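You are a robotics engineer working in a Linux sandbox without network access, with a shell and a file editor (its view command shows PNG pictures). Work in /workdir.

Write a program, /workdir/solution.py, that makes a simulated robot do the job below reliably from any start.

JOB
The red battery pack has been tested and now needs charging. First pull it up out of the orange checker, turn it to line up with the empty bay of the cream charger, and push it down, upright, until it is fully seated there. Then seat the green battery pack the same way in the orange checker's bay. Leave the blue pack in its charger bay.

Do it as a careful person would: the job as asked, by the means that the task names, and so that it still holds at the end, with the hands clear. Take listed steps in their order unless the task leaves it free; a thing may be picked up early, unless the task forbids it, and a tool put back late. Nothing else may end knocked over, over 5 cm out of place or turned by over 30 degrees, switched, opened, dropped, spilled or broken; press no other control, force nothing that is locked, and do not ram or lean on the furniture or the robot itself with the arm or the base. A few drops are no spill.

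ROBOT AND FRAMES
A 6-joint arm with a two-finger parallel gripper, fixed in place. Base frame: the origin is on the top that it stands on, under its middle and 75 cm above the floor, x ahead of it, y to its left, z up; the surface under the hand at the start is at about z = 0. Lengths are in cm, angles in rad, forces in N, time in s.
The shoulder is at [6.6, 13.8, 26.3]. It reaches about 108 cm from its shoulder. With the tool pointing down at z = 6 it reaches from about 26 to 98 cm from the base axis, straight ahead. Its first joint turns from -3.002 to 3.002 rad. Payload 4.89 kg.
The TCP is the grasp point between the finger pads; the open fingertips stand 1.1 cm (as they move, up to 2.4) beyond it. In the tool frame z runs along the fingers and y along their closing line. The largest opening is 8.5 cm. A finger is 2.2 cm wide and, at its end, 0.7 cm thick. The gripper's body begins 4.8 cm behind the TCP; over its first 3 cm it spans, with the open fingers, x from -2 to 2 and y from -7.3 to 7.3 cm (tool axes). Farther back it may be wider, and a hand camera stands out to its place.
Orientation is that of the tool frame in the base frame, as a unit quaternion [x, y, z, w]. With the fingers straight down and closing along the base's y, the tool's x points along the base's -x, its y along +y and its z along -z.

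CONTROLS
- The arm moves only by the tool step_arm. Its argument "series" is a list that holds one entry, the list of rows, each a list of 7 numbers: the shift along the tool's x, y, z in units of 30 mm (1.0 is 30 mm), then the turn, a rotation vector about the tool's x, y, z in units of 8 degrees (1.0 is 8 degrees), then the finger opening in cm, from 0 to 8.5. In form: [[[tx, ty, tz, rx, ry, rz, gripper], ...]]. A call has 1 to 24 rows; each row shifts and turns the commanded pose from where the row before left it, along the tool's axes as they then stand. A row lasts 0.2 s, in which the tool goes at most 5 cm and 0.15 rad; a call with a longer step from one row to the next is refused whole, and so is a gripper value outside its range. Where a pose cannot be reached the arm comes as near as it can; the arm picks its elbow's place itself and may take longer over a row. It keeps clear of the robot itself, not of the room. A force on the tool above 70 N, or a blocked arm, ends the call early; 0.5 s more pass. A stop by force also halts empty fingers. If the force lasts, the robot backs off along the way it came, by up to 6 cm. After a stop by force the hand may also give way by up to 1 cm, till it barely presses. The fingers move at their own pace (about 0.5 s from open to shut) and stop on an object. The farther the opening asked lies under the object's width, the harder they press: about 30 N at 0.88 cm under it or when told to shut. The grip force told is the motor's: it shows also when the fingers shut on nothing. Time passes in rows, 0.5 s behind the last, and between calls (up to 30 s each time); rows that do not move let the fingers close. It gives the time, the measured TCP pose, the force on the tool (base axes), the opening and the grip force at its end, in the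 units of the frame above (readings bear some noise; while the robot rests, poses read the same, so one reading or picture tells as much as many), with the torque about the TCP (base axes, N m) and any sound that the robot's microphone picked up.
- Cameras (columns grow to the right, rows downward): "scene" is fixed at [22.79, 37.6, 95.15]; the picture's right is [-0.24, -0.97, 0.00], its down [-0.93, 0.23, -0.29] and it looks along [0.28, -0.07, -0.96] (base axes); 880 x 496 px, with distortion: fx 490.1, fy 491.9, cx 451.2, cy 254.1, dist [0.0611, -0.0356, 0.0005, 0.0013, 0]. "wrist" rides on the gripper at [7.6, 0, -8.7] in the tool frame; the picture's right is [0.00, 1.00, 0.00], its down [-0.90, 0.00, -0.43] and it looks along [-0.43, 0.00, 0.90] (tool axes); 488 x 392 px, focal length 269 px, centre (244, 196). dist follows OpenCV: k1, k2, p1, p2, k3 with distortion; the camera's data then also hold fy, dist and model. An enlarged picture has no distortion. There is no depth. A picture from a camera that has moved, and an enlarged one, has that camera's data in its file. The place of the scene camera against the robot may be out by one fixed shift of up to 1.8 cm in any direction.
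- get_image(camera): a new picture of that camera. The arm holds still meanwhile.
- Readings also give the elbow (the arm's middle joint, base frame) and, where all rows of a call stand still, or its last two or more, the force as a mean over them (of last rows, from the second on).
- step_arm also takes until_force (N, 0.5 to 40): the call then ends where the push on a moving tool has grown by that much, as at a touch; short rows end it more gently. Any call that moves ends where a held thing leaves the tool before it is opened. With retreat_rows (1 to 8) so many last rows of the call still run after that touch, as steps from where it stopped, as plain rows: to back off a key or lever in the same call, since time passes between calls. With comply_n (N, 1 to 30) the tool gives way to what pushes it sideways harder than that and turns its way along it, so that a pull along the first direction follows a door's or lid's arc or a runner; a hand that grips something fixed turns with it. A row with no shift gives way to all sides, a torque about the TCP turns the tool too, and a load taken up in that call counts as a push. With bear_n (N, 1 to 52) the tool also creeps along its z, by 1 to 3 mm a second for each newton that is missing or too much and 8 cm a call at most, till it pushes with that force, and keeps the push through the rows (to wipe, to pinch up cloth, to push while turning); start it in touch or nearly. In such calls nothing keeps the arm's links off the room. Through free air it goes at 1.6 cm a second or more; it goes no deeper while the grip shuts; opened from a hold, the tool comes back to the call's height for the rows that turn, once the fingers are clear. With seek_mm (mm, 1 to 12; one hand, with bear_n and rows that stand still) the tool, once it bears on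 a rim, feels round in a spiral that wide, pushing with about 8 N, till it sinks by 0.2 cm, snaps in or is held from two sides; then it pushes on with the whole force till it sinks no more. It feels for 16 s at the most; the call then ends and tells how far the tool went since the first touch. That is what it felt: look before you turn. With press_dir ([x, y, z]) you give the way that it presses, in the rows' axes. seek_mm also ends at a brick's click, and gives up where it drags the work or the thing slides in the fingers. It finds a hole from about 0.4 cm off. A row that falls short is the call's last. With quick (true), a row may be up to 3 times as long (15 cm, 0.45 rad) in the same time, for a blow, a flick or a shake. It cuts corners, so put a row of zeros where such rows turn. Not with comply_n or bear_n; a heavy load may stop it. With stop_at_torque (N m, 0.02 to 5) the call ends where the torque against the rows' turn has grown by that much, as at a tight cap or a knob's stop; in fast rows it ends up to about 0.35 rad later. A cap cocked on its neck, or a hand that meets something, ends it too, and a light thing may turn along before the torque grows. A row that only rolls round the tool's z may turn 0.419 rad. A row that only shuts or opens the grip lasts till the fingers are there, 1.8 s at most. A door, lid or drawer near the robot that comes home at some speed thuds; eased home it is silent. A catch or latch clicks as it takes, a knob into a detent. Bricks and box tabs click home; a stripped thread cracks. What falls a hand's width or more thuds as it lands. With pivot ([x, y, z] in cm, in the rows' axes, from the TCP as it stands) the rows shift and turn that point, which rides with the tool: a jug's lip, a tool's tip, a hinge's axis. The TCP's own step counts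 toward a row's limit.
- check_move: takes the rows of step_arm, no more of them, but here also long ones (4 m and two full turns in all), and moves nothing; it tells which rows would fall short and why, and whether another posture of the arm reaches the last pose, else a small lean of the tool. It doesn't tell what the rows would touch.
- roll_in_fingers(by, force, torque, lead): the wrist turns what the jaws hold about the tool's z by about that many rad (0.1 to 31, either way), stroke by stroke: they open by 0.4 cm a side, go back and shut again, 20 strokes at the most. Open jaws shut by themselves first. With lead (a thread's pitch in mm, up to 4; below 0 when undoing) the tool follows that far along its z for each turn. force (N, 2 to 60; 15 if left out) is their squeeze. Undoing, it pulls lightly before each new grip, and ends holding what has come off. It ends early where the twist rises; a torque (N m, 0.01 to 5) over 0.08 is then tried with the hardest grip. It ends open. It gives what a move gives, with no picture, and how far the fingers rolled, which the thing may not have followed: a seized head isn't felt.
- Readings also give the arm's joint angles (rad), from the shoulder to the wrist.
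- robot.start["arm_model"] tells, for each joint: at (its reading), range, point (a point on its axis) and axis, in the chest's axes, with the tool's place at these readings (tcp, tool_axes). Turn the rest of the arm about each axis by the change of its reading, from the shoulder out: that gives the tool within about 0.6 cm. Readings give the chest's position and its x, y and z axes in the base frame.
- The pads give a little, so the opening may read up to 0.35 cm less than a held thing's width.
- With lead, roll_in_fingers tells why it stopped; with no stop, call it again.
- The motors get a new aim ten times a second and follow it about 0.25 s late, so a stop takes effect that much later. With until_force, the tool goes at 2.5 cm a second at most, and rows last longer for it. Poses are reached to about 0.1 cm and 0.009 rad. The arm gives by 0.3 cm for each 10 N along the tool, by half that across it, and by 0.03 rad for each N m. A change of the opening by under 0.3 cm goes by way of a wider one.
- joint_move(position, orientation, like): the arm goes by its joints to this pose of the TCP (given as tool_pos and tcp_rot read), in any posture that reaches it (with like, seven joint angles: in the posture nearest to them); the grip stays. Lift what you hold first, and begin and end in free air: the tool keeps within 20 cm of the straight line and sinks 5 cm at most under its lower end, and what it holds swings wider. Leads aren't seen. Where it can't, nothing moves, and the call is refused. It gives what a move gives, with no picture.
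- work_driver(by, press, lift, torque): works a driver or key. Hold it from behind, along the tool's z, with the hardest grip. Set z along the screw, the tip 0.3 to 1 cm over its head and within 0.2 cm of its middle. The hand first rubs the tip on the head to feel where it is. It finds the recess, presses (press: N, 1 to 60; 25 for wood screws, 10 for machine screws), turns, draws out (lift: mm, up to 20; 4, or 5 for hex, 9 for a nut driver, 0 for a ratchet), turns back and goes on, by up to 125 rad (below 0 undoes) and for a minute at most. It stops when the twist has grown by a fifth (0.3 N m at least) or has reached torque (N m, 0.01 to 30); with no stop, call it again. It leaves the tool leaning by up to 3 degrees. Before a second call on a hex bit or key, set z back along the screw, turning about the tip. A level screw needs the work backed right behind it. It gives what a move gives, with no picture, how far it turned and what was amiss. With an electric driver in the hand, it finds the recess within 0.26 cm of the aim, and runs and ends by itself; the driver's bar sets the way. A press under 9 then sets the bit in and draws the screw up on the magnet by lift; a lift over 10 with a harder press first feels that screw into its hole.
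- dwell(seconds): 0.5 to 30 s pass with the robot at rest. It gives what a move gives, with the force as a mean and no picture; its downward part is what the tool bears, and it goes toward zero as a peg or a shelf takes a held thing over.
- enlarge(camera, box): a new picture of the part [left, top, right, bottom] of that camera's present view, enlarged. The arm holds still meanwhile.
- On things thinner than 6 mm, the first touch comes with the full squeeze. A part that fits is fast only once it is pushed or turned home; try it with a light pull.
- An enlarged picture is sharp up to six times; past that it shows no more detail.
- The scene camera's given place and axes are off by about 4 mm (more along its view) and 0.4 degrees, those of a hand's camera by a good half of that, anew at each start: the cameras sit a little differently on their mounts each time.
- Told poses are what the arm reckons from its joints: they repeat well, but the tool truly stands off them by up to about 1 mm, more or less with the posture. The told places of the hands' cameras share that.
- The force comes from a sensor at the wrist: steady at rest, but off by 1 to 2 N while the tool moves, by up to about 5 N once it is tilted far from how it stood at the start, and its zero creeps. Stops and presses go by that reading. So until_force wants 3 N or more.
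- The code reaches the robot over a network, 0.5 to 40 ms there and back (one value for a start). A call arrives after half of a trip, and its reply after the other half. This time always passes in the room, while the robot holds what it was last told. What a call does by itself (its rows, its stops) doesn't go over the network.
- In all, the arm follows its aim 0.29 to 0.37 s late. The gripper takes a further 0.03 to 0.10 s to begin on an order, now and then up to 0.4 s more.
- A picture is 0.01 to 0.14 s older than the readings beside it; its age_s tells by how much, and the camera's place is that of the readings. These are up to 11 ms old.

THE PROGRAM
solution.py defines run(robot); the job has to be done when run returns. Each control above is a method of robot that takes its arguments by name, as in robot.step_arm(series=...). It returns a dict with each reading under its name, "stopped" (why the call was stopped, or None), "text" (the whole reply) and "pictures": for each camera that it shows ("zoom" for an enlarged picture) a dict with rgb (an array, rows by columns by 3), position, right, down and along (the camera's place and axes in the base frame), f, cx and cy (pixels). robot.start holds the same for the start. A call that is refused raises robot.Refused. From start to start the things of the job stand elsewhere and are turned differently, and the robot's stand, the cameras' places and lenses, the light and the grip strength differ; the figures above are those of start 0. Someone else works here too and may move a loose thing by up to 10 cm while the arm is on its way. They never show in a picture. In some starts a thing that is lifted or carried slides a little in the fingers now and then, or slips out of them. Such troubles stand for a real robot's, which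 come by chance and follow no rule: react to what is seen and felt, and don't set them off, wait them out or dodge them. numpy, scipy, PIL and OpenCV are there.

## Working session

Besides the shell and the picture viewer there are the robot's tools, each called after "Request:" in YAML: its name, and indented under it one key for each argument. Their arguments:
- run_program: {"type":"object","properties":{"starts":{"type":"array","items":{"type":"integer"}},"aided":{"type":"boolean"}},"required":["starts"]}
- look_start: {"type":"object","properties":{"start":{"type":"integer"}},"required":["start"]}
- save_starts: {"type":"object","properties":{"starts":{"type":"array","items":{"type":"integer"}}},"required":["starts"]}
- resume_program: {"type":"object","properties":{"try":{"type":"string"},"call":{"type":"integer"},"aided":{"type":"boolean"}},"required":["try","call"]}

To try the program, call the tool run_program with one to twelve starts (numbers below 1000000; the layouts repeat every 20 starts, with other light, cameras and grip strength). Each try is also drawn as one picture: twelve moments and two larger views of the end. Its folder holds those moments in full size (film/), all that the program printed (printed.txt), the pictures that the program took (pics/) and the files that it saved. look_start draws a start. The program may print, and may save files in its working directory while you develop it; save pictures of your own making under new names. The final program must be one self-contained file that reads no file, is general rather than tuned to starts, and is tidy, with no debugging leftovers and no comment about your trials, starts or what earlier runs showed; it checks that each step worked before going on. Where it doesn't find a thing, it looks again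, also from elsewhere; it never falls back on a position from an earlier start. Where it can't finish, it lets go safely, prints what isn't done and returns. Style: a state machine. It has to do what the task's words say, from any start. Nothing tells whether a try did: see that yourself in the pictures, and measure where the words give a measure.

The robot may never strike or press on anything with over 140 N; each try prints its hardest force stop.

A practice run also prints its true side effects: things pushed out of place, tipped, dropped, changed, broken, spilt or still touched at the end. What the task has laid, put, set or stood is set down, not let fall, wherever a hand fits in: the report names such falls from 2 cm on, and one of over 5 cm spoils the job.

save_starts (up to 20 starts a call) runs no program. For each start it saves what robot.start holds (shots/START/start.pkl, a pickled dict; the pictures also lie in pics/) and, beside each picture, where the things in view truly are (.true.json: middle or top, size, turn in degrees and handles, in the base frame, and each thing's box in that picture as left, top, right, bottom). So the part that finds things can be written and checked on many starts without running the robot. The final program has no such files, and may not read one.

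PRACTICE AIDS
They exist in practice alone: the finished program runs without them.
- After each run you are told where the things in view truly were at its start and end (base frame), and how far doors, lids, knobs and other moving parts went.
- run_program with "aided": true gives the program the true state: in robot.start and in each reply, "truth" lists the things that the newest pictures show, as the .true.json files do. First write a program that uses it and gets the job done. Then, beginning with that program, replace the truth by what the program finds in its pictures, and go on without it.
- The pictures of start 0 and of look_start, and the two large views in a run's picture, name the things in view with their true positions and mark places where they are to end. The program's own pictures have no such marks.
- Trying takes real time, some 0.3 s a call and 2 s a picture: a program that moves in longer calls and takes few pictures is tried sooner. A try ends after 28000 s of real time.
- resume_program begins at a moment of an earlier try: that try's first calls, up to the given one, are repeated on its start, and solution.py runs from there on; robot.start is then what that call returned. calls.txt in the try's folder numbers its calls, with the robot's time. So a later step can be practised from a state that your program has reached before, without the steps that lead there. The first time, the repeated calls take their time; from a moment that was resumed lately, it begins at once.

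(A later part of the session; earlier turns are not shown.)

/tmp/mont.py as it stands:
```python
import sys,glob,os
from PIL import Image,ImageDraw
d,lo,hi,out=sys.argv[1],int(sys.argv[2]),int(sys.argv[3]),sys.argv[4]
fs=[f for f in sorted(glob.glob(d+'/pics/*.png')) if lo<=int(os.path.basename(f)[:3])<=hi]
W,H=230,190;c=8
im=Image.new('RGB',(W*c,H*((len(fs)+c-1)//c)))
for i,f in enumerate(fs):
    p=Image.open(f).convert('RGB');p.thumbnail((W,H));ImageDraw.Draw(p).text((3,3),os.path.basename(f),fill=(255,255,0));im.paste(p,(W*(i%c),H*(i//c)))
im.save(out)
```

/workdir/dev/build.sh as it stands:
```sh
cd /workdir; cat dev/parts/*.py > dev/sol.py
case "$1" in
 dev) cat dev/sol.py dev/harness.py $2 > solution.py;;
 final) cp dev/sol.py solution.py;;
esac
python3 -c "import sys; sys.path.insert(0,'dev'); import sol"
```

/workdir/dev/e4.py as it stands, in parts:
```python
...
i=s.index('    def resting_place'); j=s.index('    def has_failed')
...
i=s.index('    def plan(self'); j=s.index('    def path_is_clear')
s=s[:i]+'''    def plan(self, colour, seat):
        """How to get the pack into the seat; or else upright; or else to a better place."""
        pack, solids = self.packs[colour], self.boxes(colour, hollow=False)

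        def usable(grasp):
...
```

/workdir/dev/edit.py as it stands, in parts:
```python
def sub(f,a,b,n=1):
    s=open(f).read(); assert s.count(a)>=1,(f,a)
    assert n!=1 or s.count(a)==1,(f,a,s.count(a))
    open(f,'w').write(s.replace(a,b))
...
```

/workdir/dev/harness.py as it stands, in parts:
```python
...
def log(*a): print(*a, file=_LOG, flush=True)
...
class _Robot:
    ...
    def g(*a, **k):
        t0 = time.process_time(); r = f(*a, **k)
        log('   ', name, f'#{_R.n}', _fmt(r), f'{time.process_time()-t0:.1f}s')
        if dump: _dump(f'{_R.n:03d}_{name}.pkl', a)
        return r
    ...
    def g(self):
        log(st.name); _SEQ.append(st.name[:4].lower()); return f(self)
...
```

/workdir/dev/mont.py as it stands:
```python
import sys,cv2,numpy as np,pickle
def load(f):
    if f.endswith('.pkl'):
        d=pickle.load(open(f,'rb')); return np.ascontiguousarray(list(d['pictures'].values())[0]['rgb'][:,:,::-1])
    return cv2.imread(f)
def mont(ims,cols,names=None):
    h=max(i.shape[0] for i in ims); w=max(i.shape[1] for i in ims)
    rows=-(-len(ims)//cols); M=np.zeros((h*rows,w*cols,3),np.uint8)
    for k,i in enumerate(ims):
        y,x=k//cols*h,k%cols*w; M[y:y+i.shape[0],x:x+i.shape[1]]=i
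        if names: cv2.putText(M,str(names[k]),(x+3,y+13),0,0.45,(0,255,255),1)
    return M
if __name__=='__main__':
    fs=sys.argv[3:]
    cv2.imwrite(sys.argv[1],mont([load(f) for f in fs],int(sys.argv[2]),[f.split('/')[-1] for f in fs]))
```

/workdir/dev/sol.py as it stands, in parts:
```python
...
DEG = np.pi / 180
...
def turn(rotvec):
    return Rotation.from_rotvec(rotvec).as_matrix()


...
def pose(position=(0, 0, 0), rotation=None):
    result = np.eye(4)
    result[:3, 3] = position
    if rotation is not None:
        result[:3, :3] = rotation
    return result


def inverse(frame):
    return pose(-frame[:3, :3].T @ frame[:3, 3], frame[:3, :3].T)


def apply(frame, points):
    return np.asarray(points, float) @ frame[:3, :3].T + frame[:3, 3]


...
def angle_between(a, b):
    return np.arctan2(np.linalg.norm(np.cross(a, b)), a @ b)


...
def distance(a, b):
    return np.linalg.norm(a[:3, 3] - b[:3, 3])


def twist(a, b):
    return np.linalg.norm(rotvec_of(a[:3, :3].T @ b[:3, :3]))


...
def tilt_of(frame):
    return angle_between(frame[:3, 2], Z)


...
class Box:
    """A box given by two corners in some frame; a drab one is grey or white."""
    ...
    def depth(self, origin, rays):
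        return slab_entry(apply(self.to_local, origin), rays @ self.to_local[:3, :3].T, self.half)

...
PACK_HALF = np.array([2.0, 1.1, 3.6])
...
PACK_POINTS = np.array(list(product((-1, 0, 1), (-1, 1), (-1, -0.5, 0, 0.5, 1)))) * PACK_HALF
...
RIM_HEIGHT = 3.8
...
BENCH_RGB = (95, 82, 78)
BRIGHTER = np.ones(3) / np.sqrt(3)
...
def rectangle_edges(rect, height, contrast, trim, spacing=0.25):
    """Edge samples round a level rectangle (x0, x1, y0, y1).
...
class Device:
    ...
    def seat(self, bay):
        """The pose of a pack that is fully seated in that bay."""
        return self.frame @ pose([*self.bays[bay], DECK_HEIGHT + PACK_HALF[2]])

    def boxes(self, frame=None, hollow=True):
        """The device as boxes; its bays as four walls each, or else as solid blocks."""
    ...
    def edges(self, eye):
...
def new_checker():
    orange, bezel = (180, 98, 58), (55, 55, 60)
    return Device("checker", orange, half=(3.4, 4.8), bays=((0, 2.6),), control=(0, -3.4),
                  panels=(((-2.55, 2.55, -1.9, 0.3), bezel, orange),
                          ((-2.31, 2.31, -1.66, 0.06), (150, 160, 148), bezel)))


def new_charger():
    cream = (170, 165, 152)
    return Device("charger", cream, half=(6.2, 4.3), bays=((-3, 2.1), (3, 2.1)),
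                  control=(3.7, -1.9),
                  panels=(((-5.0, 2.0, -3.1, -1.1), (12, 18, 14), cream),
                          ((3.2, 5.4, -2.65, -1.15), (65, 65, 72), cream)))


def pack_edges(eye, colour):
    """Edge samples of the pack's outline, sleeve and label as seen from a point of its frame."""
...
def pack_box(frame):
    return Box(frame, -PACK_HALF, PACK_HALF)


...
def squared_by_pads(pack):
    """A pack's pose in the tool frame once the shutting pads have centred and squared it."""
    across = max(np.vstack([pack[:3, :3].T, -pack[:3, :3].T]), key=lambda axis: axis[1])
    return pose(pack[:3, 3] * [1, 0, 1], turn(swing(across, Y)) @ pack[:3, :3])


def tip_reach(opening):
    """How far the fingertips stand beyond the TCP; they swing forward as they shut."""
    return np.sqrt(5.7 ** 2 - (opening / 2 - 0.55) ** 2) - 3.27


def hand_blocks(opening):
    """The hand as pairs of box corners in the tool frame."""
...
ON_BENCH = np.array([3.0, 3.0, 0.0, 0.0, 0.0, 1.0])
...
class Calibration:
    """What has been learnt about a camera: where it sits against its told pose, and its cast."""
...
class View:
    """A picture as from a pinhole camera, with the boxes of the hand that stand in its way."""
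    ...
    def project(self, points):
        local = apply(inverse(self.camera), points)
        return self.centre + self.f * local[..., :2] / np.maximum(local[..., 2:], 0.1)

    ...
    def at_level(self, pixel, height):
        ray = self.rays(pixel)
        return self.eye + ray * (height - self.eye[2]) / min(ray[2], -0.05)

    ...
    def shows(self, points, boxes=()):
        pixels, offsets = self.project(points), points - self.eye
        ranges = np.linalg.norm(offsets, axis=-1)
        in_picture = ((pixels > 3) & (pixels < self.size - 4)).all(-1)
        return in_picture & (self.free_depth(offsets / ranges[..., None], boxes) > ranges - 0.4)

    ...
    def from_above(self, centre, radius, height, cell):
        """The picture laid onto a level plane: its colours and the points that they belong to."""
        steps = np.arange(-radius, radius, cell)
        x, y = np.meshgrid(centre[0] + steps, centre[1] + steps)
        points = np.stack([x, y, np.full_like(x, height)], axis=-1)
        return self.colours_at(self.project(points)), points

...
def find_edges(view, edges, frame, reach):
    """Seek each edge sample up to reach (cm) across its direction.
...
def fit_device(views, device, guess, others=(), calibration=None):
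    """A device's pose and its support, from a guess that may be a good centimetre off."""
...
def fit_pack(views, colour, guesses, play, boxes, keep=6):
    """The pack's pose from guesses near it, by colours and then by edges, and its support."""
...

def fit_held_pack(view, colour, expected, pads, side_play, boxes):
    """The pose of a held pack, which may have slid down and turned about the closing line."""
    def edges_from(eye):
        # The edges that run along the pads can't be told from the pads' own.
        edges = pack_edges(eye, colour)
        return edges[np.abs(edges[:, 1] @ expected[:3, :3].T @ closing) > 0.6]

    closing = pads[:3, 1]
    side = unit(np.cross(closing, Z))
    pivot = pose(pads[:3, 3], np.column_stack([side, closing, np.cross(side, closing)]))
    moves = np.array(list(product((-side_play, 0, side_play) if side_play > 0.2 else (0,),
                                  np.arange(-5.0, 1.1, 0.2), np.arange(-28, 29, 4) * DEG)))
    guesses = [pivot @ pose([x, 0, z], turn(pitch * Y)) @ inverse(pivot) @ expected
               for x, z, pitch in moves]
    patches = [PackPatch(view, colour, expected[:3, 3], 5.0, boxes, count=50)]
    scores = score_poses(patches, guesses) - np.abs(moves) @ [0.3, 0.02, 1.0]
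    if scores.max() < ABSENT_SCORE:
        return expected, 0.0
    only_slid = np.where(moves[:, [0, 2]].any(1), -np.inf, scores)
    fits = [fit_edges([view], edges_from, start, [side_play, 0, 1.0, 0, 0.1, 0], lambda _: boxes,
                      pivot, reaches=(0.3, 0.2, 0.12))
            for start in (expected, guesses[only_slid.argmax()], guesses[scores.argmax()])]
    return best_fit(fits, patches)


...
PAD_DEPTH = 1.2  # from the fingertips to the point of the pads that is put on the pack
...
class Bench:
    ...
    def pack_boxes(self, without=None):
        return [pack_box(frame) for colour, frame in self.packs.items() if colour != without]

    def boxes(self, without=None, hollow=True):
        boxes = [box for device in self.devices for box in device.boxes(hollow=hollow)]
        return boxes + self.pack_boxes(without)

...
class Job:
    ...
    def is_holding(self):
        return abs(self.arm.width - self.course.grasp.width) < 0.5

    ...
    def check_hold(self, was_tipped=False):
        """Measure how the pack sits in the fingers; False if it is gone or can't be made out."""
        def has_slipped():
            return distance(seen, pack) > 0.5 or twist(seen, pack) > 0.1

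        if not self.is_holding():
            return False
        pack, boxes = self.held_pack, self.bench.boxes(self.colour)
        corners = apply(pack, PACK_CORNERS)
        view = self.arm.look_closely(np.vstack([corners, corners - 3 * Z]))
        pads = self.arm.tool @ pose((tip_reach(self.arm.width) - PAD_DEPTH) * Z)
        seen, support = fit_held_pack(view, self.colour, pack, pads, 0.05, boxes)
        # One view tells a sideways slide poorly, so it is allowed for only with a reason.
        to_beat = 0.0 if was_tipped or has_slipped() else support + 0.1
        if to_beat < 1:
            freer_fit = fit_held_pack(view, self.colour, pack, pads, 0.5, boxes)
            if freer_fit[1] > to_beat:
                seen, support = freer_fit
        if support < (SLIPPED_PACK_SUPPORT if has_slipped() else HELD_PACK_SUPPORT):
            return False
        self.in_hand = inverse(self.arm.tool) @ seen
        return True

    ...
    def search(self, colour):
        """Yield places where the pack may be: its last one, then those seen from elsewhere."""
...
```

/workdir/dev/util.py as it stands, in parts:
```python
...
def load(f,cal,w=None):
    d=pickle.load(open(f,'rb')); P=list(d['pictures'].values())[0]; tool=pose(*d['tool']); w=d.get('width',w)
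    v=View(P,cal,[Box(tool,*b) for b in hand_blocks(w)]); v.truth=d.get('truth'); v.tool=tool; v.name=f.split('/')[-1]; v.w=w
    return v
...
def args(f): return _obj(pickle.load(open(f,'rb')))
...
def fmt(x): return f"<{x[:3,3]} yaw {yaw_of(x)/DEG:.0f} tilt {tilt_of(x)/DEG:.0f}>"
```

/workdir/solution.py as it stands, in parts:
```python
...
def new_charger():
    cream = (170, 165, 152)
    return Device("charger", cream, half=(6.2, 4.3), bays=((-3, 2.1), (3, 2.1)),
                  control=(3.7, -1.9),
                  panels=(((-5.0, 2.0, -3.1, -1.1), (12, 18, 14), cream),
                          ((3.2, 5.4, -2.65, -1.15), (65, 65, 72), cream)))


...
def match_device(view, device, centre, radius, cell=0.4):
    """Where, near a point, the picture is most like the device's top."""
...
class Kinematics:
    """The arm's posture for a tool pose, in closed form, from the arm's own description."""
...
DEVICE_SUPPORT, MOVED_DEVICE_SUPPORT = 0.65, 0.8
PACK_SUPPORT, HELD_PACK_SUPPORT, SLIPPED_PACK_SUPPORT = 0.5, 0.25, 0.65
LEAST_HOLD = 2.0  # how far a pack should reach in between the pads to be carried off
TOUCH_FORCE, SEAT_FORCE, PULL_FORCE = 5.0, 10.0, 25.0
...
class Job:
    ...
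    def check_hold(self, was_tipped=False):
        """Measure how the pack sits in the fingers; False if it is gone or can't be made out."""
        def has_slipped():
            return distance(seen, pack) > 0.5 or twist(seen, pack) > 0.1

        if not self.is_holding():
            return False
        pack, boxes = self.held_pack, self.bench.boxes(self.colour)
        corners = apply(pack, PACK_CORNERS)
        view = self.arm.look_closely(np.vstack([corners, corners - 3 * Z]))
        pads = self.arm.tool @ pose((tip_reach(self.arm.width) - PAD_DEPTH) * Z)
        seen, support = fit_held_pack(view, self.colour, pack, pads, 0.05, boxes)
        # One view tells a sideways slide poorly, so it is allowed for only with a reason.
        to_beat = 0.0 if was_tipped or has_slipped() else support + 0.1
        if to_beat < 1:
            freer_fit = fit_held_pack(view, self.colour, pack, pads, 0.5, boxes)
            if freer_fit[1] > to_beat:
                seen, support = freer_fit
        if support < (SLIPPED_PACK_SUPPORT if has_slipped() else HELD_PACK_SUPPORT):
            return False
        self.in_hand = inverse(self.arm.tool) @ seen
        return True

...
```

```bash
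cd /workdir && cat > dev/replay1004.py <<'E'
from util import *
from PIL import Image
D='/workdir/runs/020_start1004/pics/'
def pic(n):
    f=glob.glob(D+f'{n:03d}_[wz]*.png')[0]; d=json.load(open(f[:-4]+'.json')); d['rgb']=np.array(Image.open(f).convert('RGB')); return d
def setup():
    cal=Calibration()
    v0=View(pic(0),cal)
    st=pickle.load(open('/workdir/shots/4/start.pkl','rb'))
    a=args(glob.glob('/workdir/runs/021_start1004/043_fit_device.pkl')[0])
    h=args('/workdir/runs/021_start1004/034_fit_held_pack.pkl')
    tool=h[3]@pose(-(tip_reach(2.19)-PAD_DEPTH)*Z); cit=inverse(tool)@h[0].told
    def V(n,w=2.19):
        v=View(pic(n),cal); v.tool=v.told@inverse(cit); v.hand=[Box(v.tool,*b) for b in hand_blocks(w)]; return v
    ck=new_checker(); ck.frame=pose([63.4,52.1,0],turn(-45*DEG*Z))
    v=V(4,8.5); wood,p=v.from_above(ck.frame[:3,3],14,0.0,0.5); g=np.array(BENCH_RGB)/np.median(wood[v.shows(p)],axis=0); cal.gains=g/g.mean()
    ck.frame,s=fit_device([V(n,8.5) for n in (7,10,12)],ck,ck.frame,[pack_box(ck.seat(0))],cal)
    ch=a[1]; ch.frame=a[2]
    return V,ck,ch,cal
if __name__=='__main__':
    V,ck,ch,cal=setup(); print(fmt(ck.frame),cal.mount[:3,3])
    blue=pack_box(ch.seat(0)); boxes=ck.boxes()+ch.boxes()+[blue]
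    v=V(39,4.8); pack,s=fit_pack([v],'red',[ck.seat(0)],ON_BENCH,boxes); ih=squared_by_pads(inverse(v.tool)@pack)
    def show(ih): return f"foot {apply(ih,-3.6*Z)} pitch {np.degrees(np.arcsin(ih[0,2])):+.1f}"
    print(show(ih))
    for n in (43,45,48,50,52,53,56,58,60,61,64,66,69,70,72,74,77,78,80,83,85,86,88,91,93,94,96,99,101,103,104,107,109,111,112,115,117,119,121,124):
        v=V(n); pack=v.tool@ih
        if n in (53,61,70,78,86,94,104,112):
            fr,s=fit_device([v],ch,ch.frame,[blue,pack_box(pack)]); print('   charger',fmt(fr),round(s,2)); continue
        pads=v.tool@pose((tip_reach(2.19)-PAD_DEPTH)*Z)
        a,s=fit_held_pack(v,'red',pack,pads,0.05,boxes); t=''
        if s<0.9:
            b,s2=fit_held_pack(v,'red',pack,pads,0.5,boxes); t=f'| free {show(inverse(v.tool)@b)} {s2:.2f}'
        print(n,show(inverse(v.tool)@a),round(s,2),t)
        if s<0.9 and s2>s+0.1: a=b
        ih=inverse(v.tool)@a
E
cd dev && python3 replay1004.py
```

```text
<[63.4 52.   0. ] yaw -45 tilt 0> [ 0.04 -0.09  0.01]
foot [0.34 0.   5.19] pitch -4.9
43 foot [0.34 0.   5.2 ] pitch -4.8 1.0 
45 foot [0.34 0.   5.2 ] pitch -4.7 1.0 
48 foot [ 0.35 -0.    5.2 ] pitch -4.8 1.0 
50 foot [ 0.35 -0.    5.17] pitch -4.7 0.91 
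52 foot [ 0.35 -0.    5.18] pitch -4.7 0.8 | free foot [ 0.43 -0.    4.94] pitch -3.8 0.91
   charger <[85.75 48.75  0.  ] yaw -135 tilt 0> 1.0
56 foot [ 0.42 -0.    4.96] pitch -3.8 0.72 | free foot [ 0.34 -0.    5.2 ] pitch -4.8 0.78
58 foot [ 0.42 -0.    4.91] pitch -3.6 0.77 | free foot [ 0.51 -0.    4.66] pitch -2.7 0.92
60 foot [ 0.51 -0.    4.61] pitch -2.5 0.67 | free foot [ 0.34 -0.    5.22] pitch -4.8 0.78
   charger <[85.73 48.77  0.  ] yaw -135 tilt 0> 1.0
64 foot [ 0.34 -0.    5.19] pitch -4.8 0.97 
66 foot [ 0.35 -0.    5.2 ] pitch -4.7 0.97 
69 foot [ 0.35 -0.    5.2 ] pitch -4.8 0.94 
   charger <[85.74 48.76  0.  ] yaw -135 tilt 0> 1.0
72 foot [ 0.35 -0.    5.2 ] pitch -4.7 0.95 
74 foot [ 0.35 -0.    5.19] pitch -4.7 0.78 | free foot [ 0.49 -0.    4.74] pitch -3.0 0.89
77 foot [ 0.47 -0.    4.86] pitch -3.6 0.73 | free foot [ 0.4  -0.    5.02] pitch -4.1 0.92
   charger <[85.74 48.75  0.  ] yaw -135 tilt 0> 1.0
80 foot [ 0.39 -0.    5.06] pitch -4.2 0.67 | free foot [ 0.35 -0.    5.17] pitch -4.6 0.72
83 foot [ 0.38 -0.    5.11] pitch -4.4 0.95 
85 foot [ 0.38 -0.    5.1 ] pitch -4.5 0.8 | free foot [ 0.43 -0.    4.95] pitch -3.9 0.89
   charger <[85.74 48.77  0.  ] yaw -135 tilt 0> 1.0
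88 foot [ 0.38 -0.    5.13] pitch -4.6 0.77 | free foot [ 0.37 -0.    5.16] pitch -4.7 0.77
91 foot [ 0.36 -0.    5.15] pitch -4.5 0.78 | free foot [ 0.5  -0.    4.71] pitch -2.9 0.92
93 foot [0.5  0.   4.62] pitch -2.5 0.91 
   charger <[85.75 48.77  0.  ] yaw -135 tilt 0> 1.0
96 foot [0.52 0.   4.66] pitch -2.8 0.73 | free foot [ 0.61 -0.    4.37] pitch -1.7 0.75
99 foot [0.52 0.   4.63] pitch -2.6 0.75 | free foot [0.34 0.   5.2 ] pitch -4.7 0.88
101 foot [0.35 0.   5.15] pitch -4.5 0.8 | free foot [0.41 0.   5.  ] pitch -4.0 0.92
103 foot [0.42 0.   4.94] pitch -3.8 0.81 | free foot [0.46 0.   4.86] pitch -3.5 0.91
   charger <[85.74 48.75  0.  ] yaw -135 tilt 0> 1.0
107 foot [0.44 0.   4.97] pitch -4.0 0.72 | free foot [0.38 0.   5.14] pitch -4.6 0.77
109 foot [0.42 0.   4.95] pitch -3.8 0.75 | free foot [0.42 0.   4.96] pitch -3.8 0.75
111 foot [0.42 0.   4.98] pitch -4.0 0.78 | free foot [0.54 0.   4.59] pitch -2.5 0.89
   charger <[85.76 48.76  0.  ] yaw -135 tilt 0> 1.0
115 foot [0.55 0.   4.53] pitch -2.2 0.77 | free foot [0.62 0.   4.32] pitch -1.5 0.89
117 foot [0.6  0.   4.38] pitch -1.7 0.73 | free foot [0.34 0.   5.2 ] pitch -4.7 1.00
119 foot [0.34 0.   5.21] pitch -4.8 0.91 
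121 foot [0.34 0.   5.21] pitch -4.8 0.94 
124 foot [0.34 0.   5.21] pitch -4.8 1.0 
```

```bash
cd /workdir/dev && cat > t_edges.py <<'E'
from replay1004 import *
V,ck,ch,cal=setup()
blue=pack_box(ch.seat(0)); boxes=ck.boxes()+ch.boxes()+[blue]
v=V(39,4.8); pack,s=fit_pack([v],'red',[ck.seat(0)],ON_BENCH,boxes); ih=squared_by_pads(inverse(v.tool)@pack)
def show(v,frame,ef,bx,k=1.5):
    im=cv2.resize(np.clip(v.raw[:,:,::-1]*1.5,0,255).astype(np.uint8),None,fx=k,fy=k,interpolation=cv2.INTER_CUBIC)
    e=ef(apply(inverse(frame),v.eye)); e=e[v.shows(apply(frame,e[:,0]),bx)]
    px,ac,mk=find_edges(v,e,frame,0.12); u=v.project(apply(frame,e[:,0])); ps=distance(frame,v.camera)/v.f
    for a,b,m in zip(u,px,mk):
        ok=m>0.3 and np.linalg.norm(a-b)*ps<0.04+0.8*ps
        cv2.circle(im,tuple((((a+.5)*k-.5)*16).astype(int).tolist()),20,(0,255,0) if ok else (0,255,255),-1,cv2.LINE_AA,4)
    return im
v=V(52); pack=v.tool@ih; closing=v.tool[:3,1]
def ef(eye):
    e=pack_edges(eye,'red'); return e[np.abs(e[:,1]@pack[:3,:3].T@closing)>0.6]
pads=v.tool@pose((tip_reach(2.19)-PAD_DEPTH)*Z)
b,s=fit_held_pack(v,'red',pack,pads,0.5,boxes)
ims=[show(v,pack,ef,boxes,2)[:,300:720],show(v,b,ef,boxes,2)[:,300:720]]
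v=V(53); fr,s=fit_device([v],ch,ch.frame,[blue,pack_box(pack)])
ims.append(show(v,fr,ch.edges,ch.boxes(fr)+[blue,pack_box(pack)],2))
h=max(i.shape[0] for i in ims)
cv2.imwrite('/tmp/m.png',np.hstack([np.pad(i,((0,h-i.shape[0]),(0,0),(0,0))) for i in ims]))
E
python3 t_edges.py
```

```text
(no output)
```

View /tmp/m.png

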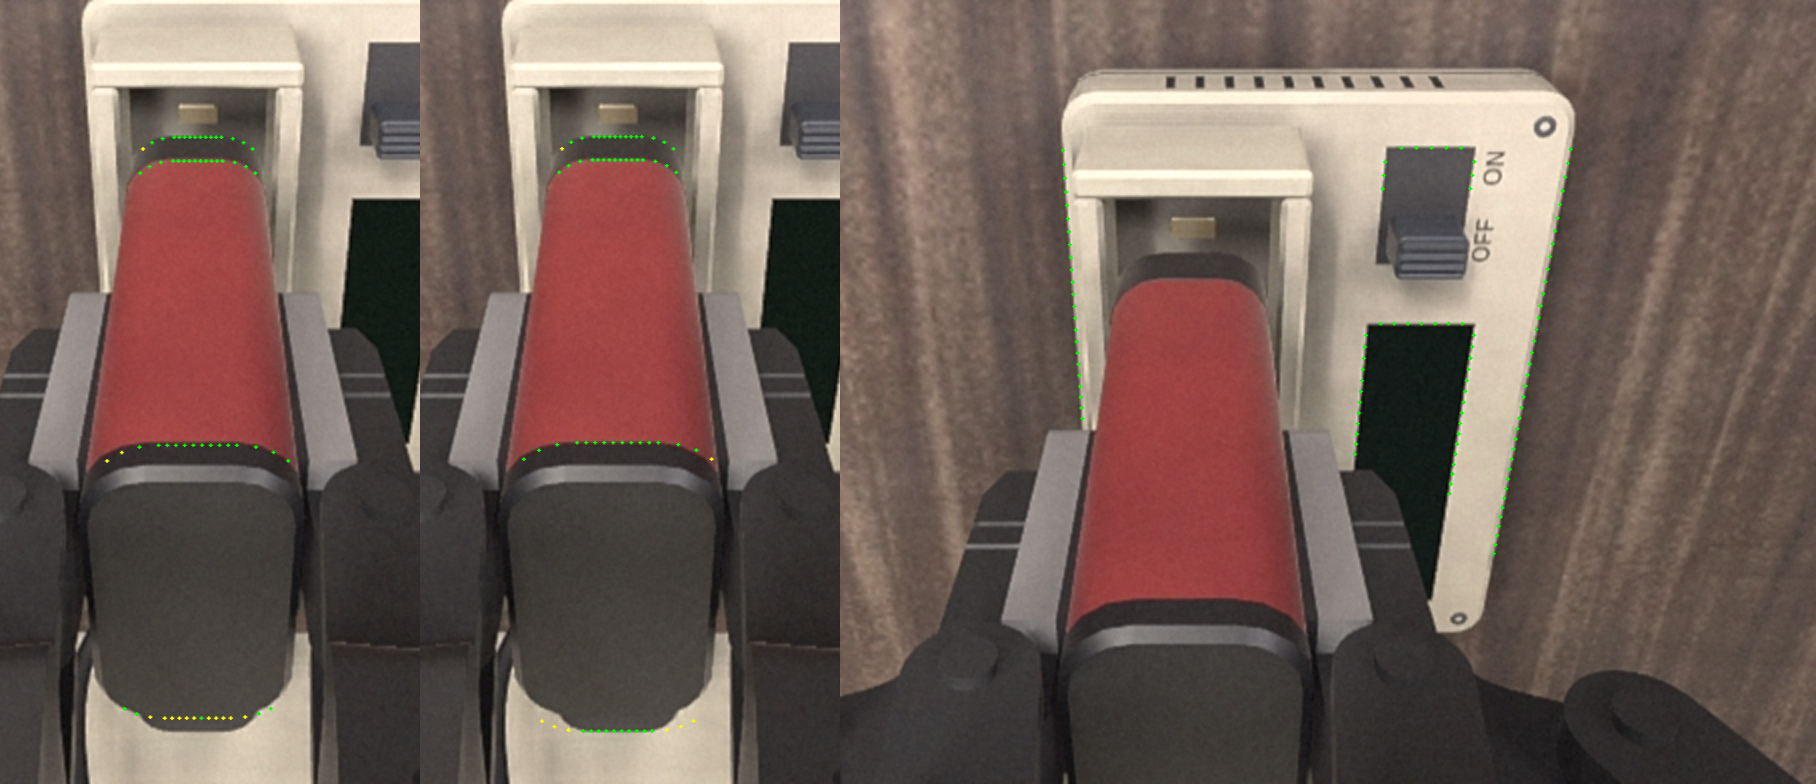

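```bash
cd /workdir/dev && cat > t_bias2.py <<'E'
from util import *
import re
def truth(lay):
    out={}
    for f in glob.glob(f'/workdir/shots/{lay}/**/*.true.json',recursive=True):
        d=json.load(open(f)); d=d if isinstance(d,list) else d.get('things',d)
        for t in d:
            if 'bay' in t['name']: out['charger' if 'charger' in t['name'] else 'checker']=t
    return out
def cases():
    for f in sorted(glob.glob('/workdir/runs/01[3-9]_*/log.txt')+glob.glob('/workdir/runs/02*/log.txt')):
        if re.search('runs/01[57]',f): continue
        L=open(f).read().split('\n'); lay=int(re.search(r'start(\d+)',f)[1])%20; seen=set()
        for i,l in enumerate(L):
            if l=='INSERT':
                m=next((re.search(r'fit_device #(\d+)',x) for x in L[i+1:i+4] if 'fit_device' in x),None)
                p=m and f[:-7]+f'{int(m[1]):03d}_fit_device.pkl'
                if m and os.path.exists(p):
                    a=args(p)
                    if a[1].name not in seen: seen.add(a[1].name); yield f[14:-8],lay,a
def rim_offsets(v,dev,frame,others):
    bx,by=dev.bays[dev.free_bay]; out=[]
    e=rectangle_edges((bx-2.25,bx+2.25,by-1.35,by+1.35),RIM_HEIGHT,-BRIGHTER,trim=0.3)
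    eye=apply(inverse(frame),v.eye); e=e[(np.abs(e[:,2,0])>0.9)&(((eye-e[:,0])*e[:,2]).sum(1)<0)]
    px,ac,mk=find_edges(v,e,frame,0.2)
    hit=np.array([apply(inverse(frame),v.at_level(p,RIM_HEIGHT)) for p in px])
    return np.median(((hit-e[:,0])*e[:,2]).sum(1)),mk.mean()
if __name__=='__main__':
    R={'charger':[],'checker':[]}
    for name,lay,a in cases():
        views,dev,guess,others=a[:4]; fr,s=fit_device(views,dev,guess,others); dev.frame=fr
        t=truth(lay).get(dev.name)
        if not t: continue
        seat=dev.seat(dev.free_bay); err=(seat[:3,3]-t['top'])@fr[:3,:3]
        away=-np.sign(apply(inverse(seat),views[0].eye)[0])
        if abs(err[:2]).max()<0.5: R[dev.name].append([err[0]*away,err[1],*rim_offsets(views[0],dev,fr,others),away])
    for k,r in R.items():
        r=np.array(r); print(k,len(r),'mean',r.mean(0),'std',r.std(0)); print(r[:,0]); print(r[:,2])
E
python3 t_bias2.py
```

```text
charger 15 mean [ 0.1   0.   -0.18  1.   -1.  ] std [0.06 0.07 0.01 0.   0.  ]
[0.2  0.01 0.19 0.02 0.1  0.02 0.06 0.12 0.04 0.17 0.1  0.16 0.05 0.08 0.13]
[-0.19 -0.19 -0.19 -0.18 -0.18 -0.16 -0.19 -0.18 -0.18 -0.18 -0.19 -0.19 -0.18 -0.16 -0.18]
checker 12 mean [-0.    0.02 -0.07  1.    0.5 ] std [0.06 0.09 0.02 0.   0.87]
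[ 0.14  0.   -0.05 -0.01 -0.04  0.05 -0.06 -0.05 -0.   -0.04  0.07 -0.05]
[-0.1  -0.1  -0.07 -0.04 -0.08 -0.09 -0.04 -0.07 -0.06 -0.08 -0.08 -0.08]
```

```bash
cd /workdir/dev && cat > t_bias3.py <<'E'
from t_bias2 import *
from collections import defaultdict
R=defaultdict(list)
for f in sorted(glob.glob('/workdir/runs/01[34689]_*/*_fit_device.pkl')):
    a=args(f); views,dev,guess,others=(list(a)+[[]])[:4]
    if dev.name!='charger' or views[0].eye[2]>30: continue
    v=views[0]; fr,s=fit_device(views,dev,guess,others)
    if s<0.9: continue
    t=truth(int(re.search(r'start(\d+)',f)[1])%20).get('charger')
    if not t: continue
    T=pose([*t['top'][:2],0],turn(Z*t['yaw']*DEG))@pose([-3,-2.1,0])
    if distance(T,fr)>0.4: continue
    eye=apply(inverse(T),v.eye); side='+x' if eye[0]>6 else '-x' if eye[0]<-3 else 'mid'
    e=dev.edges(eye); e=e[v.shows(apply(fr,e[:,0]),dev.boxes(fr)+list(others))]
    px,ac,mk=find_edges(v,e,fr,0.2)
    hit=np.array([apply(inverse(T),v.at_level(p,q[2])) for p,q in zip(px,e[:,0])])
    for ax in (0,1):
        m=np.abs(e[:,2,ax])>0.9
        for val in set(e[m,0,ax].round(2)):
            k=m&(e[:,0,ax].round(2)==val)&(mk>0.5)
            if k.sum()>2: R[('xy'[ax],val,side if ax==0 else '')].append(np.median(hit[k,ax]))
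for k in sorted(R): print(k[0],k[1],k[2],len(R[k]),'%.2f +- %.2f'%(np.mean(R[k]),np.std(R[k])))
E
python3 t_bias3.py
```

```text
x -6.2 +x 114 -6.25 +- 0.10
x -6.2 -x 3 -6.20 +- 0.03
x -6.2 mid 20 -6.16 +- 0.07
x -5.0 +x 119 -5.06 +- 0.08
x -5.0 -x 9 -5.05 +- 0.04
x -5.0 mid 17 -5.02 +- 0.07
x 2.0 +x 191 1.88 +- 0.07
x 2.0 -x 9 1.86 +- 0.05
x 2.0 mid 21 1.89 +- 0.05
x 5.4 +x 243 5.30 +- 0.06
x 5.4 -x 9 5.30 +- 0.05
x 5.4 mid 24 5.30 +- 0.05
x 6.2 +x 4 6.24 +- 0.02
x 6.2 -x 9 6.23 +- 0.05
x 6.2 mid 25 6.24 +- 0.05
y -4.3  209 -4.28 +- 0.06
y -3.1  257 -3.04 +- 0.06
y -2.65  269 -2.61 +- 0.06
y -1.15  240 -1.14 +- 0.06
y -1.1  231 -1.11 +- 0.07
y 4.3  33 4.32 +- 0.07
```

```bash
cd /workdir/dev && cat edit.py && python3 - <<'E'
from edit import *
sub(G, """                  panels=(((-5.0, 2.0, -3.1, -1.1), (12, 18, 14), cream),
                          ((3.2, 5.4, -2.65, -1.15), (65, 65, 72), cream)))""",
"""                  panels=(((-5.05, 1.88, -3.05, -1.1), (12, 18, 14), cream),
                          ((3.2, 5.3, -2.62, -1.15), (65, 65, 72), cream)))""")
sub(V, '''def fit_held_pack(view, colour, expected, pads, side_play, boxes):
    """The pose of a held pack, which may have slid down and turned about the closing line."""
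    def edges_from(eye):
        # The edges that run along the pads can't be told from the pads' own.
        edges = pack_edges(eye, colour)
        return edges[np.abs(edges[:, 1] @ expected[:3, :3].T @ closing) > 0.6]
''', '''def fit_held_pack(view, colour, expected, pads, side_play, boxes, other_packs):
    """The pose of a held pack, which may have slid down and turned about the closing line."""
    def edges_from(eye):
        # Edges along the pads can't be told from theirs, nor the outline from a pack's behind it.
        edges = pack_edges(eye, colour)
        distinct = np.abs(edges[:, 1] @ expected[:3, :3].T @ closing) > 0.6
        rays = apply(expected, edges[:, 0]) - view.eye
        for box in other_packs:
            distinct &= edges[:, 3].any(1) | np.isinf(box.depth(view.eye, rays))
        return edges[distinct]
''')
sub(J, '''        def has_slipped():
            return distance(seen, pack) > 0.5 or twist(seen, pack) > 0.1

        if not self.is_holding():
            return False
        pack, boxes = self.held_pack, self.bench.boxes(self.colour)
''', '''        def fit(side_play):
            return fit_held_pack(view, self.colour, pack, pads, side_play,
                                 self.bench.boxes(self.colour), self.bench.pack_boxes(self.colour))

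        def has_slipped():
            return distance(seen, pack) > 0.5 or twist(seen, pack) > 0.1

        if not self.is_holding():
            return False
        pack = self.held_pack
''')
sub(J, "seen, support = fit_held_pack(view, self.colour, pack, pads, 0.05, boxes)", "seen, support = fit(side_play=0.05)")
sub(J, "freer_fit = fit_held_pack(view, self.colour, pack, pads, 0.5, boxes)", "freer_fit = fit(side_play=0.5)")
E
sh build.sh dev; sed -i "s/pads,0.05,boxes)/pads,0.05,boxes,[blue])/; s/pads,0.5,boxes)/pads,0.5,boxes,[blue])/; s/ch=a\[1\]; ch.frame=a\[2\]/ch=new_charger(); ch.frame=a[2]/" replay1004.py; python3 replay1004.py | cut -c1-110
cat > t_held.py <<'E'
from util import *
import re,ast
from multiprocessing import Pool
def hold(a,others):
    view,colour,pack,pads,_,boxes=a[:6]
    seen,s=fit_held_pack(view,colour,pack,pads,0.05,boxes,others)
    sl=lambda: distance(seen,pack)>0.5 or twist(seen,pack)>0.1
    tb=0 if sl() else s+0.1
    if tb<1:
        f=fit_held_pack(view,colour,pack,pads,0.5,boxes,others)
        if f[1]>tb: seen,s=f
    return seen,s
def one(c):
    p,tr=c; a=args(p)
    if len(a)<6: return None
    others=[b for b in a[5] if np.allclose(b.half,PACK_HALF)]
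    rays=apply(a[2],PACK_POINTS)-a[0].eye
    if not any(np.isfinite(b.depth(a[0].eye,rays)).any() or np.isfinite(b.depth(a[0].eye,apply(a[2],PACK_POINTS*[1,0,1])-a[0].eye)).any() for b in others): return None
    t=tr[0 if a[1]=='red' else 1][0]
    (o,so),(n,sn)=hold(a,[]),hold(a,others)
    return p[14:-18],np.linalg.norm(o[:3,3]-t),so,np.linalg.norm(n[:3,3]-t),sn
if __name__=='__main__':
    C={}
    for f in sorted(glob.glob('/workdir/runs/01[1-9]_*/log.txt')+glob.glob('/workdir/runs/02*/log.txt')):
        tr=None
        for l in open(f):
            if 'TRUE' in l: tr=ast.literal_eval(l.split('TRUE')[1].strip())
            m=re.search(r'fit_held_pack #(\d+)',l)
            p=m and f[:-7]+f'{int(m[1]):03d}_fit_held_pack.pkl'
            if m and tr and len(tr)==2 and os.path.exists(p): C[p]=tr
    R=[r for r in Pool(4).map(one,list(C.items())) if r]
    A=np.array([r[1:] for r in R]); print(len(C),len(R),'mean',A.mean(0),'max',A.max(0),'min',A.min(0))
    for r in R:
        if abs(r[1]-r[3])>0.06: print(r[0],np.array(r[1:]))
E
OMP_NUM_THREADS=1 timeout 550 python3 t_held.py
```

```text
def sub(f,a,b,n=1):
    s=open(f).read(); assert s.count(a)>=1,(f,a)
    assert n!=1 or s.count(a)==1,(f,a,s.count(a))
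    open(f,'w').write(s.replace(a,b))
G,V,A,P,J=[f'/workdir/dev/parts/{n}.py' for n in ('1_geometry','2_vision','3_arm','4_plan','5_job')]
<[63.4 52.   0. ] yaw -45 tilt 0> [ 0.04 -0.09  0.01]
foot [0.34 0.   5.19] pitch -4.9
43 foot [0.34 0.   5.2 ] pitch -4.8 1.0 
45 foot [0.34 0.   5.2 ] pitch -4.7 1.0 
48 foot [ 0.35 -0.    5.22] pitch -4.9 1.0 
50 foot [ 0.35 -0.    5.21] pitch -4.8 1.0 
52 foot [ 0.34 -0.    5.21] pitch -4.8 0.98 
   charger <[85.67 48.68  0.  ] yaw -135 tilt 0> 1.0
56 foot [ 0.34 -0.    5.2 ] pitch -4.7 0.96 
58 foot [ 0.34 -0.    5.22] pitch -4.8 1.0 
60 foot [ 0.33 -0.    5.23] pitch -4.9 0.92 
   charger <[85.65 48.71  0.  ] yaw -135 tilt 0> 1.0
64 foot [ 0.33 -0.    5.26] pitch -5.0 0.98 
66 foot [ 0.32 -0.    5.28] pitch -5.1 1.0 
69 foot [ 0.32 -0.    5.3 ] pitch -5.2 1.0 
   charger <[85.66 48.69  0.  ] yaw -135 tilt 0> 1.0
72 foot [ 0.32 -0.    5.3 ] pitch -5.1 0.96 
74 foot [ 0.32 -0.    5.29] pitch -5.1 0.98 
77 foot [ 0.32 -0.    5.27] pitch -5.0 0.98 
   charger <[85.66 48.68  0.  ] yaw -135 tilt 0> 1.0
80 foot [ 0.32 -0.    5.27] pitch -5.0 0.86 | free foot [ 0.34 -0.    5.23] pitch -4.9 0.88
83 foot [ 0.32 -0.    5.26] pitch -5.0 0.98 
85 foot [ 0.34 -0.    5.25] pitch -5.0 0.98 
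   charger <[85.66 48.7   0.  ] yaw -135 tilt 0> 1.0
88 foot [ 0.34 -0.    5.25] pitch -5.0 0.94 
91 foot [ 0.33 -0.    5.22] pitch -4.8 1.0 
93 foot [ 0.33 -0.    5.24] pitch -4.9 1.0 
   charger <[85.67 48.7   0.  ] yaw -135 tilt 0> 1.0
96 foot [ 0.34 -0.    5.25] pitch -5.0 1.0 
99 foot [ 0.33 -0.    5.24] pitch -4.9 1.0 
101 foot [ 0.33 -0.    5.26] pitch -5.0 1.0 
103 foot [ 0.34 -0.    5.25] pitch -5.0 0.98 
   charger <[85.66 48.68  0.  ] yaw -135 tilt 0> 1.0
107 foot [ 0.34 -0.    5.26] pitch -5.1 0.94 
109 foot [ 0.34 -0.    5.24] pitch -4.9 1.0 
111 foot [ 0.34 -0.    5.24] pitch -4.9 1.0 
   charger <[85.68 48.69  0.  ] yaw -135 tilt 0> 1.0
115 foot [ 0.34 -0.    5.23] pitch -4.9 1.0 
117 foot [ 0.34 -0.    5.23] pitch -4.8 1.0 
119 foot [ 0.33 -0.    5.25] pitch -4.9 1.0 
121 foot [ 0.33 -0.    5.24] pitch -4.9 1.0 
124 foot [ 0.33 -0.    5.22] pitch -4.8 1.0 
772 324 mean [0.3  0.92 0.33 0.94] max [3.58 1.   3.26 1.  ] min [0.01 0.38 0.01 0.  ]
011_start0/042 [1.48 0.73 1.31 0.9 ]
011_start0/068 [0.09 0.97 0.22 0.94]
011_start3/062 [0.11 1.   0.25 1.  ]
011_start6/103 [0.08 1.   0.25 1.  ]
011_start8/042 [3.   0.67 3.06 0.64]
011_start8/044 [1.12 0.7  1.58 0.44]
011_start8/046 [1.54 0.47 2.53 0.69]
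012_start12/090 [0.09 0.94 0.27 1.  ]
012_start16/042 [3.58 0.62 3.26 0.6 ]
012_start2/125 [0.07 0.94 0.31 1.  ]
012_start8/064 [0.1  1.   0.22 1.  ]
012_start9/046 [0.13 1.   0.31 0.94]
012_start9/140 [0.08 1.   0.21 1.  ]
013_start17/086 [0.03 1.   0.09 1.  ]
013_start17/088 [0.19 0.92 0.08 1.  ]
013_start17/228 [0.12 0.97 0.23 1.  ]
013_start7/194 [0.16 0.83 0.27 0.87]
015_start1/102 [0.03 1.   0.51 0.96]
015_start1/104 [0.07 1.   0.49 0.94]
015_start1/106 [0.12 1.   0.52 0.98]
015_start1/113 [0.12 1.   0.54 0.96]
015_start1/120 [0.1  1.   0.48 0.96]
015_start1/127 [0.19 0.94 0.33 0.96]
015_start1/134 [0.15 1.   0.26 0.98]
015_start1/141 [0.15 1.   0.23 0.96]
015_start11/593 [0.09 1.   0.33 1.  ]
015_start13/206 [0.08 1.   0.42 1.  ]
015_start7/071 [0.1  0.88 0.34 0.81]
017_start11/159 [0.06 0.97 0.27 1.  ]
017_start17/092 [0.09 1.   0.16 0.98]
017_start17/180 [0.07 1.   0.32 1.  ]
017_start4/057 [0.44 1.   1.22 0.  ]
017_start4/125 [0.06 1.   0.26 1.  ]
019_start1/045 [0.1  1.   0.38 1.  ]
019_start120/058 [0.05 0.94 0.34 0.94]
019_start5/046 [0.05 0.97 0.31 1.  ]
019_start741/060 [0.08 1.   0.39 1.  ]
021_start1004/045 [0.09 1.   0.25 1.  ]
```

```bash
cd /workdir/dev && cp parts_v020/2_vision.py parts_v020/5_job.py parts/ && sh build.sh dev && sed -i "s/,boxes,\[blue\])/,boxes)/; s/if s<0.9 and s2>s+0.1: a=b/if s<0.75 and s2>s+0.25: a=b/" replay1004.py && python3 replay1004.py | grep -v charger | cut -c1-100 | awk 'NR%2==1'
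cat > t_held.py <<'E'
from util import *
import re,ast
from multiprocessing import Pool
def one(c):
    p,tr=c; a=args(p)
    if len(a)<6: return None
    view,colour,pack,pads,_,boxes=a[:6]
    t=tr[0 if a[1]=='red' else 1][0]
    seen,s=fit_held_pack(view,colour,pack,pads,0.05,boxes)
    if distance(seen,pack)>0.5 or twist(seen,pack)>0.1 or s>=0.9: return None
    f,s2=fit_held_pack(view,colour,pack,pads,0.5,boxes)
    if s2>s+0.05: return p[14:-18],np.linalg.norm(seen[:3,3]-t),s,np.linalg.norm(f[:3,3]-t),s2,tilt_of(pack)/DEG,angle_between(pads[:3,2],-pack[:3,2])/DEG
if __name__=='__main__':
    C={}
    for f in sorted(glob.glob('/workdir/runs/01[1-9]_*/log.txt')+glob.glob('/workdir/runs/02*/log.txt')):
        tr=None
        for l in open(f):
            if 'TRUE' in l: tr=ast.literal_eval(l.split('TRUE')[1].strip())
            m=re.search(r'fit_held_pack #(\d+)',l)
            p=m and f[:-7]+f'{int(m[1]):03d}_fit_held_pack.pkl'
            if m and tr and len(tr)==2 and os.path.exists(p): C[p]=tr
    for r in Pool(4).map(one,list(C.items())):
        if r: print(r[0],np.array(r[1:]))
E
OMP_NUM_THREADS=1 timeout 500 python3 t_held.py
```

```text
<[63.4 52.   0. ] yaw -45 tilt 0> [ 0.04 -0.09  0.01]
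43 foot [0.34 0.   5.2 ] pitch -4.8 1.0 
48 foot [ 0.35 -0.    5.2 ] pitch -4.8 1.0 
52 foot [ 0.35 -0.    5.18] pitch -4.7 0.8 | free foot [ 0.43 -0.    4.94] pitch -3.8 0.91
58 foot [ 0.35 -0.    5.17] pitch -4.6 0.81 | free foot [ 0.35 -0.    5.18] pitch -4.6 0.81
64 foot [ 0.35 -0.    5.18] pitch -4.7 0.97 
69 foot [ 0.35 -0.    5.2 ] pitch -4.8 0.94 
74 foot [ 0.34 -0.    5.22] pitch -4.8 0.8 | free foot [ 0.49 -0.    4.74] pitch -3.0 0.89
80 foot [ 0.34 -0.    5.2 ] pitch -4.8 0.7 | free foot [ 0.35 -0.    5.2 ] pitch -4.8 0.70
85 foot [ 0.35 -0.    5.19] pitch -4.8 0.8 | free foot [ 0.43 -0.    4.95] pitch -3.9 0.89
91 foot [ 0.35 -0.    5.17] pitch -4.6 0.78 | free foot [ 0.49 -0.    4.72] pitch -2.9 0.92
96 foot [ 0.35 -0.    5.21] pitch -4.8 0.88 | free foot [ 0.35 -0.    5.2 ] pitch -4.8 0.88
101 foot [ 0.35 -0.    5.15] pitch -4.5 0.8 | free foot [ 0.41 -0.    5.  ] pitch -4.0 0.92
107 foot [ 0.37 -0.    5.18] pitch -4.8 0.77 | free foot [ 0.38 -0.    5.15] pitch -4.7 0.77
111 foot [ 0.36 -0.    5.18] pitch -4.7 0.81 | free foot [ 0.36 -0.    5.18] pitch -4.7 0.81
117 foot [ 0.34 -0.    5.2 ] pitch -4.8 1.0 
121 foot [ 0.34 -0.    5.2 ] pitch -4.8 0.92 
011_start10/329 [ 0.28  0.55  0.05  0.69  0.2  26.63]
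011_start6/079 [ 0.07  0.81  0.15  0.94  0.24 64.94]
011_start8/048 [ 2.89  0.48  1.79  0.66  0.2  25.68]
011_start8/055 [ 2.73  0.42  2.06  0.59  0.13 24.41]
011_start8/060 [ 2.4   0.53  1.33  0.61 11.58 35.94]
011_start8/064 [ 2.45  0.42  2.09  0.48  0.3  25.35]
011_start8/067 [ 2.42  0.58  1.94  0.67  0.34 25.77]
011_start8/069 [ 2.44  0.48  1.5   0.64  1.53 27.17]
011_start8/071 [ 2.37  0.41  1.96  0.52  0.32 25.42]
011_start8/074 [ 2.28  0.41  1.63  0.64  0.11 25.84]
011_start8/076 [ 2.39  0.39  1.95  0.48  2.2  27.93]
011_start8/078 [ 2.34  0.34  1.94  0.5   0.12 25.61]
011_start8/081 [ 2.24  0.58  1.56  0.67  0.3  26.42]
011_start8/083 [ 2.21  0.42  1.67  0.52  4.17 30.3 ]
011_start8/088 [ 2.19  0.53  1.48  0.61  0.14 26.32]
011_start8/092 [ 2.32  0.58  1.26  0.64  0.33 21.9 ]
011_start8/102 [ 2.2   0.27  1.91  0.42  0.12 27.81]
011_start8/104 [ 2.22  0.39  1.56  0.5   0.02 27.81]
011_start8/106 [ 2.24  0.39  1.76  0.48  0.35 27.52]
011_start8/110 [ 2.2   0.33  1.8   0.41  0.22 27.08]
011_start8/188 [ 0.2   0.54  0.03  0.6   0.05 61.86]
012_start12/162 [ 0.07  0.77  0.09  0.84 90.   64.9 ]
012_start14/134 [0.02 0.8  0.22 0.91 0.45 0.79]
012_start14/139 [0.31 0.81 0.31 0.92 0.18 0.53]
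012_start16/115 [0.25 0.75 0.08 1.   1.01 0.85]
012_start16/140 [ 0.17  0.61  0.26  0.69  0.4  30.71]
012_start2/036 [0.17 0.72 0.32 0.92 0.16 0.34]
012_start8/111 [ 0.09  0.69  0.24  0.94  0.26 29.12]
012_start9/042 [0.3  0.73 0.13 0.97 0.99 9.01]
012_start9/044 [0.3  0.75 0.04 1.   0.77 9.13]
012_start9/046 [0.35 0.77 0.13 1.   0.09 9.  ]
012_start9/137 [0.07 0.84 0.19 0.92 0.12 9.24]
013_start13/214 [ 0.15  0.77  0.07  0.95 90.   95.26]
013_start13/338 [0.16 0.84 0.28 0.97 0.3  9.82]
013_start17/137 [0.06 0.86 0.22 0.95 0.12 0.37]
015_start1/074 [ 0.42  0.79  0.05  1.    0.19 65.27]
015_start1/100 [0.42 0.75 0.05 1.   1.02 1.02]
015_start1/102 [0.51 0.8  0.03 1.   0.23 1.  ]
015_start1/104 [0.49 0.8  0.07 1.   1.47 0.26]
015_start1/106 [0.57 0.84 0.12 1.   0.11 0.34]
015_start1/113 [0.49 0.77 0.12 1.   0.09 0.38]
015_start1/120 [0.37 0.75 0.1  1.   0.15 0.53]
015_start13/204 [0.29 0.75 0.03 1.   1.   9.1 ]
015_start13/206 [0.4  0.81 0.08 1.   0.3  9.24]
015_start13/350 [0.06 0.86 0.16 0.92 0.48 0.24]
017_start17/115 [0.1  0.86 0.16 0.92 0.17 0.12]
017_start17/129 [0.07 0.84 0.2  0.91 0.14 0.14]
017_start4/122 [0.09 0.8  0.5  0.88 0.16 4.23]
021_start1004/042 [0.11 0.81 0.3  0.91 0.08 4.92]
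```

```bash
cd /workdir/dev && python3 - <<'E'
from edit import *
sub(J, '''        # One view tells a sideways slide poorly, so it is allowed for only with a reason.
        to_beat = 0.0 if was_tipped or has_slipped() else support + 0.1
''', '''        # One view tells a sideways slide poorly, so that takes a reason or a flawless fit.
        to_beat = support + 0.1
        if was_tipped or has_slipped():
            to_beat = 0.0
        elif support > SLIPPED_PACK_SUPPORT:
            to_beat = max(to_beat, FLAWLESS_SUPPORT)
''')
sub(J, '''PACK_SUPPORT, HELD_PACK_SUPPORT, SLIPPED_PACK_SUPPORT = 0.5, 0.25, 0.65
''', '''PACK_SUPPORT, HELD_PACK_SUPPORT, SLIPPED_PACK_SUPPORT, FLAWLESS_SUPPORT = 0.5, 0.25, 0.65, 0.96
''')
E
cd .. && sh dev/build.sh final && diff dev/final_v020.py solution.py; awk 'length>100' solution.py
cd dev && cat > t_scene.py <<'E'
from t_bias2 import *
from multiprocessing import Pool
def one(d):
    n=int(d.split('/')[-2]); st=pickle.load(open(d,'rb')); t=truth(n).get('charger')
    v=View(st['pictures']['scene'],Calibration()); dev=new_charger(); k=Kinematics(st)
    fr,s=fit_device([v],dev,match_device(v,dev,k.shoulder,105)); dev.frame=fr
    return n,round(s,2),None if not t else round(float(np.linalg.norm((dev.seat(1)[:3,3]-t['top'])[:2])),1)
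if __name__=='__main__': print([(a,float(b),c) for a,b,c in sorted(Pool(4).map(one,glob.glob('/workdir/shots/*/start.pkl')))])
E
OMP_NUM_THREADS=1 timeout 500 python3 t_scene.py
```

```text
241,242c241,242
<                   panels=(((-5.0, 2.0, -3.1, -1.1), (12, 18, 14), cream),
<                           ((3.2, 5.4, -2.65, -1.15), (65, 65, 72), cream)))
---
>                   panels=(((-5.05, 1.88, -3.05, -1.1), (12, 18, 14), cream),
>                           ((3.2, 5.3, -2.62, -1.15), (65, 65, 72), cream)))
1256c1256
< PACK_SUPPORT, HELD_PACK_SUPPORT, SLIPPED_PACK_SUPPORT = 0.5, 0.25, 0.65
---
> PACK_SUPPORT, HELD_PACK_SUPPORT, SLIPPED_PACK_SUPPORT, FLAWLESS_SUPPORT = 0.5, 0.25, 0.65, 0.96
1392,1393c1392,1397
<         # One view tells a sideways slide poorly, so it is allowed for only with a reason.
<         to_beat = 0.0 if was_tipped or has_slipped() else support + 0.1
---
>         # One view tells a sideways slide poorly, so that takes a reason or a flawless fit.
>         to_beat = support + 0.1
>         if was_tipped or has_slipped():
>             to_beat = 0.0
>         elif support > SLIPPED_PACK_SUPPORT:
>             to_beat = max(to_beat, FLAWLESS_SUPPORT)
[(0, 0.99, 1.2), (1, 1.0, 1.0), (2, 1.0, 1.1), (3, 0.97, 1.2), (4, 1.0, 0.7), (5, 1.0, 0.4), (6, 1.0, 0.7), (7, 0.99, 0.5), (8, 1.0, 1.0), (9, 0.94, 0.4), (10, 0.98, 1.0), (11, 1.0, 0.9), (12, 1.0, 0.6), (13, 0.94, 1.2), (14, 0.98, 1.2), (15, 0.93, 1.9), (16, 0.9, 1.6), (17, 1.0, 1.1), (18, 1.0, 0.8), (19, 1.0, 0.8)]
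```

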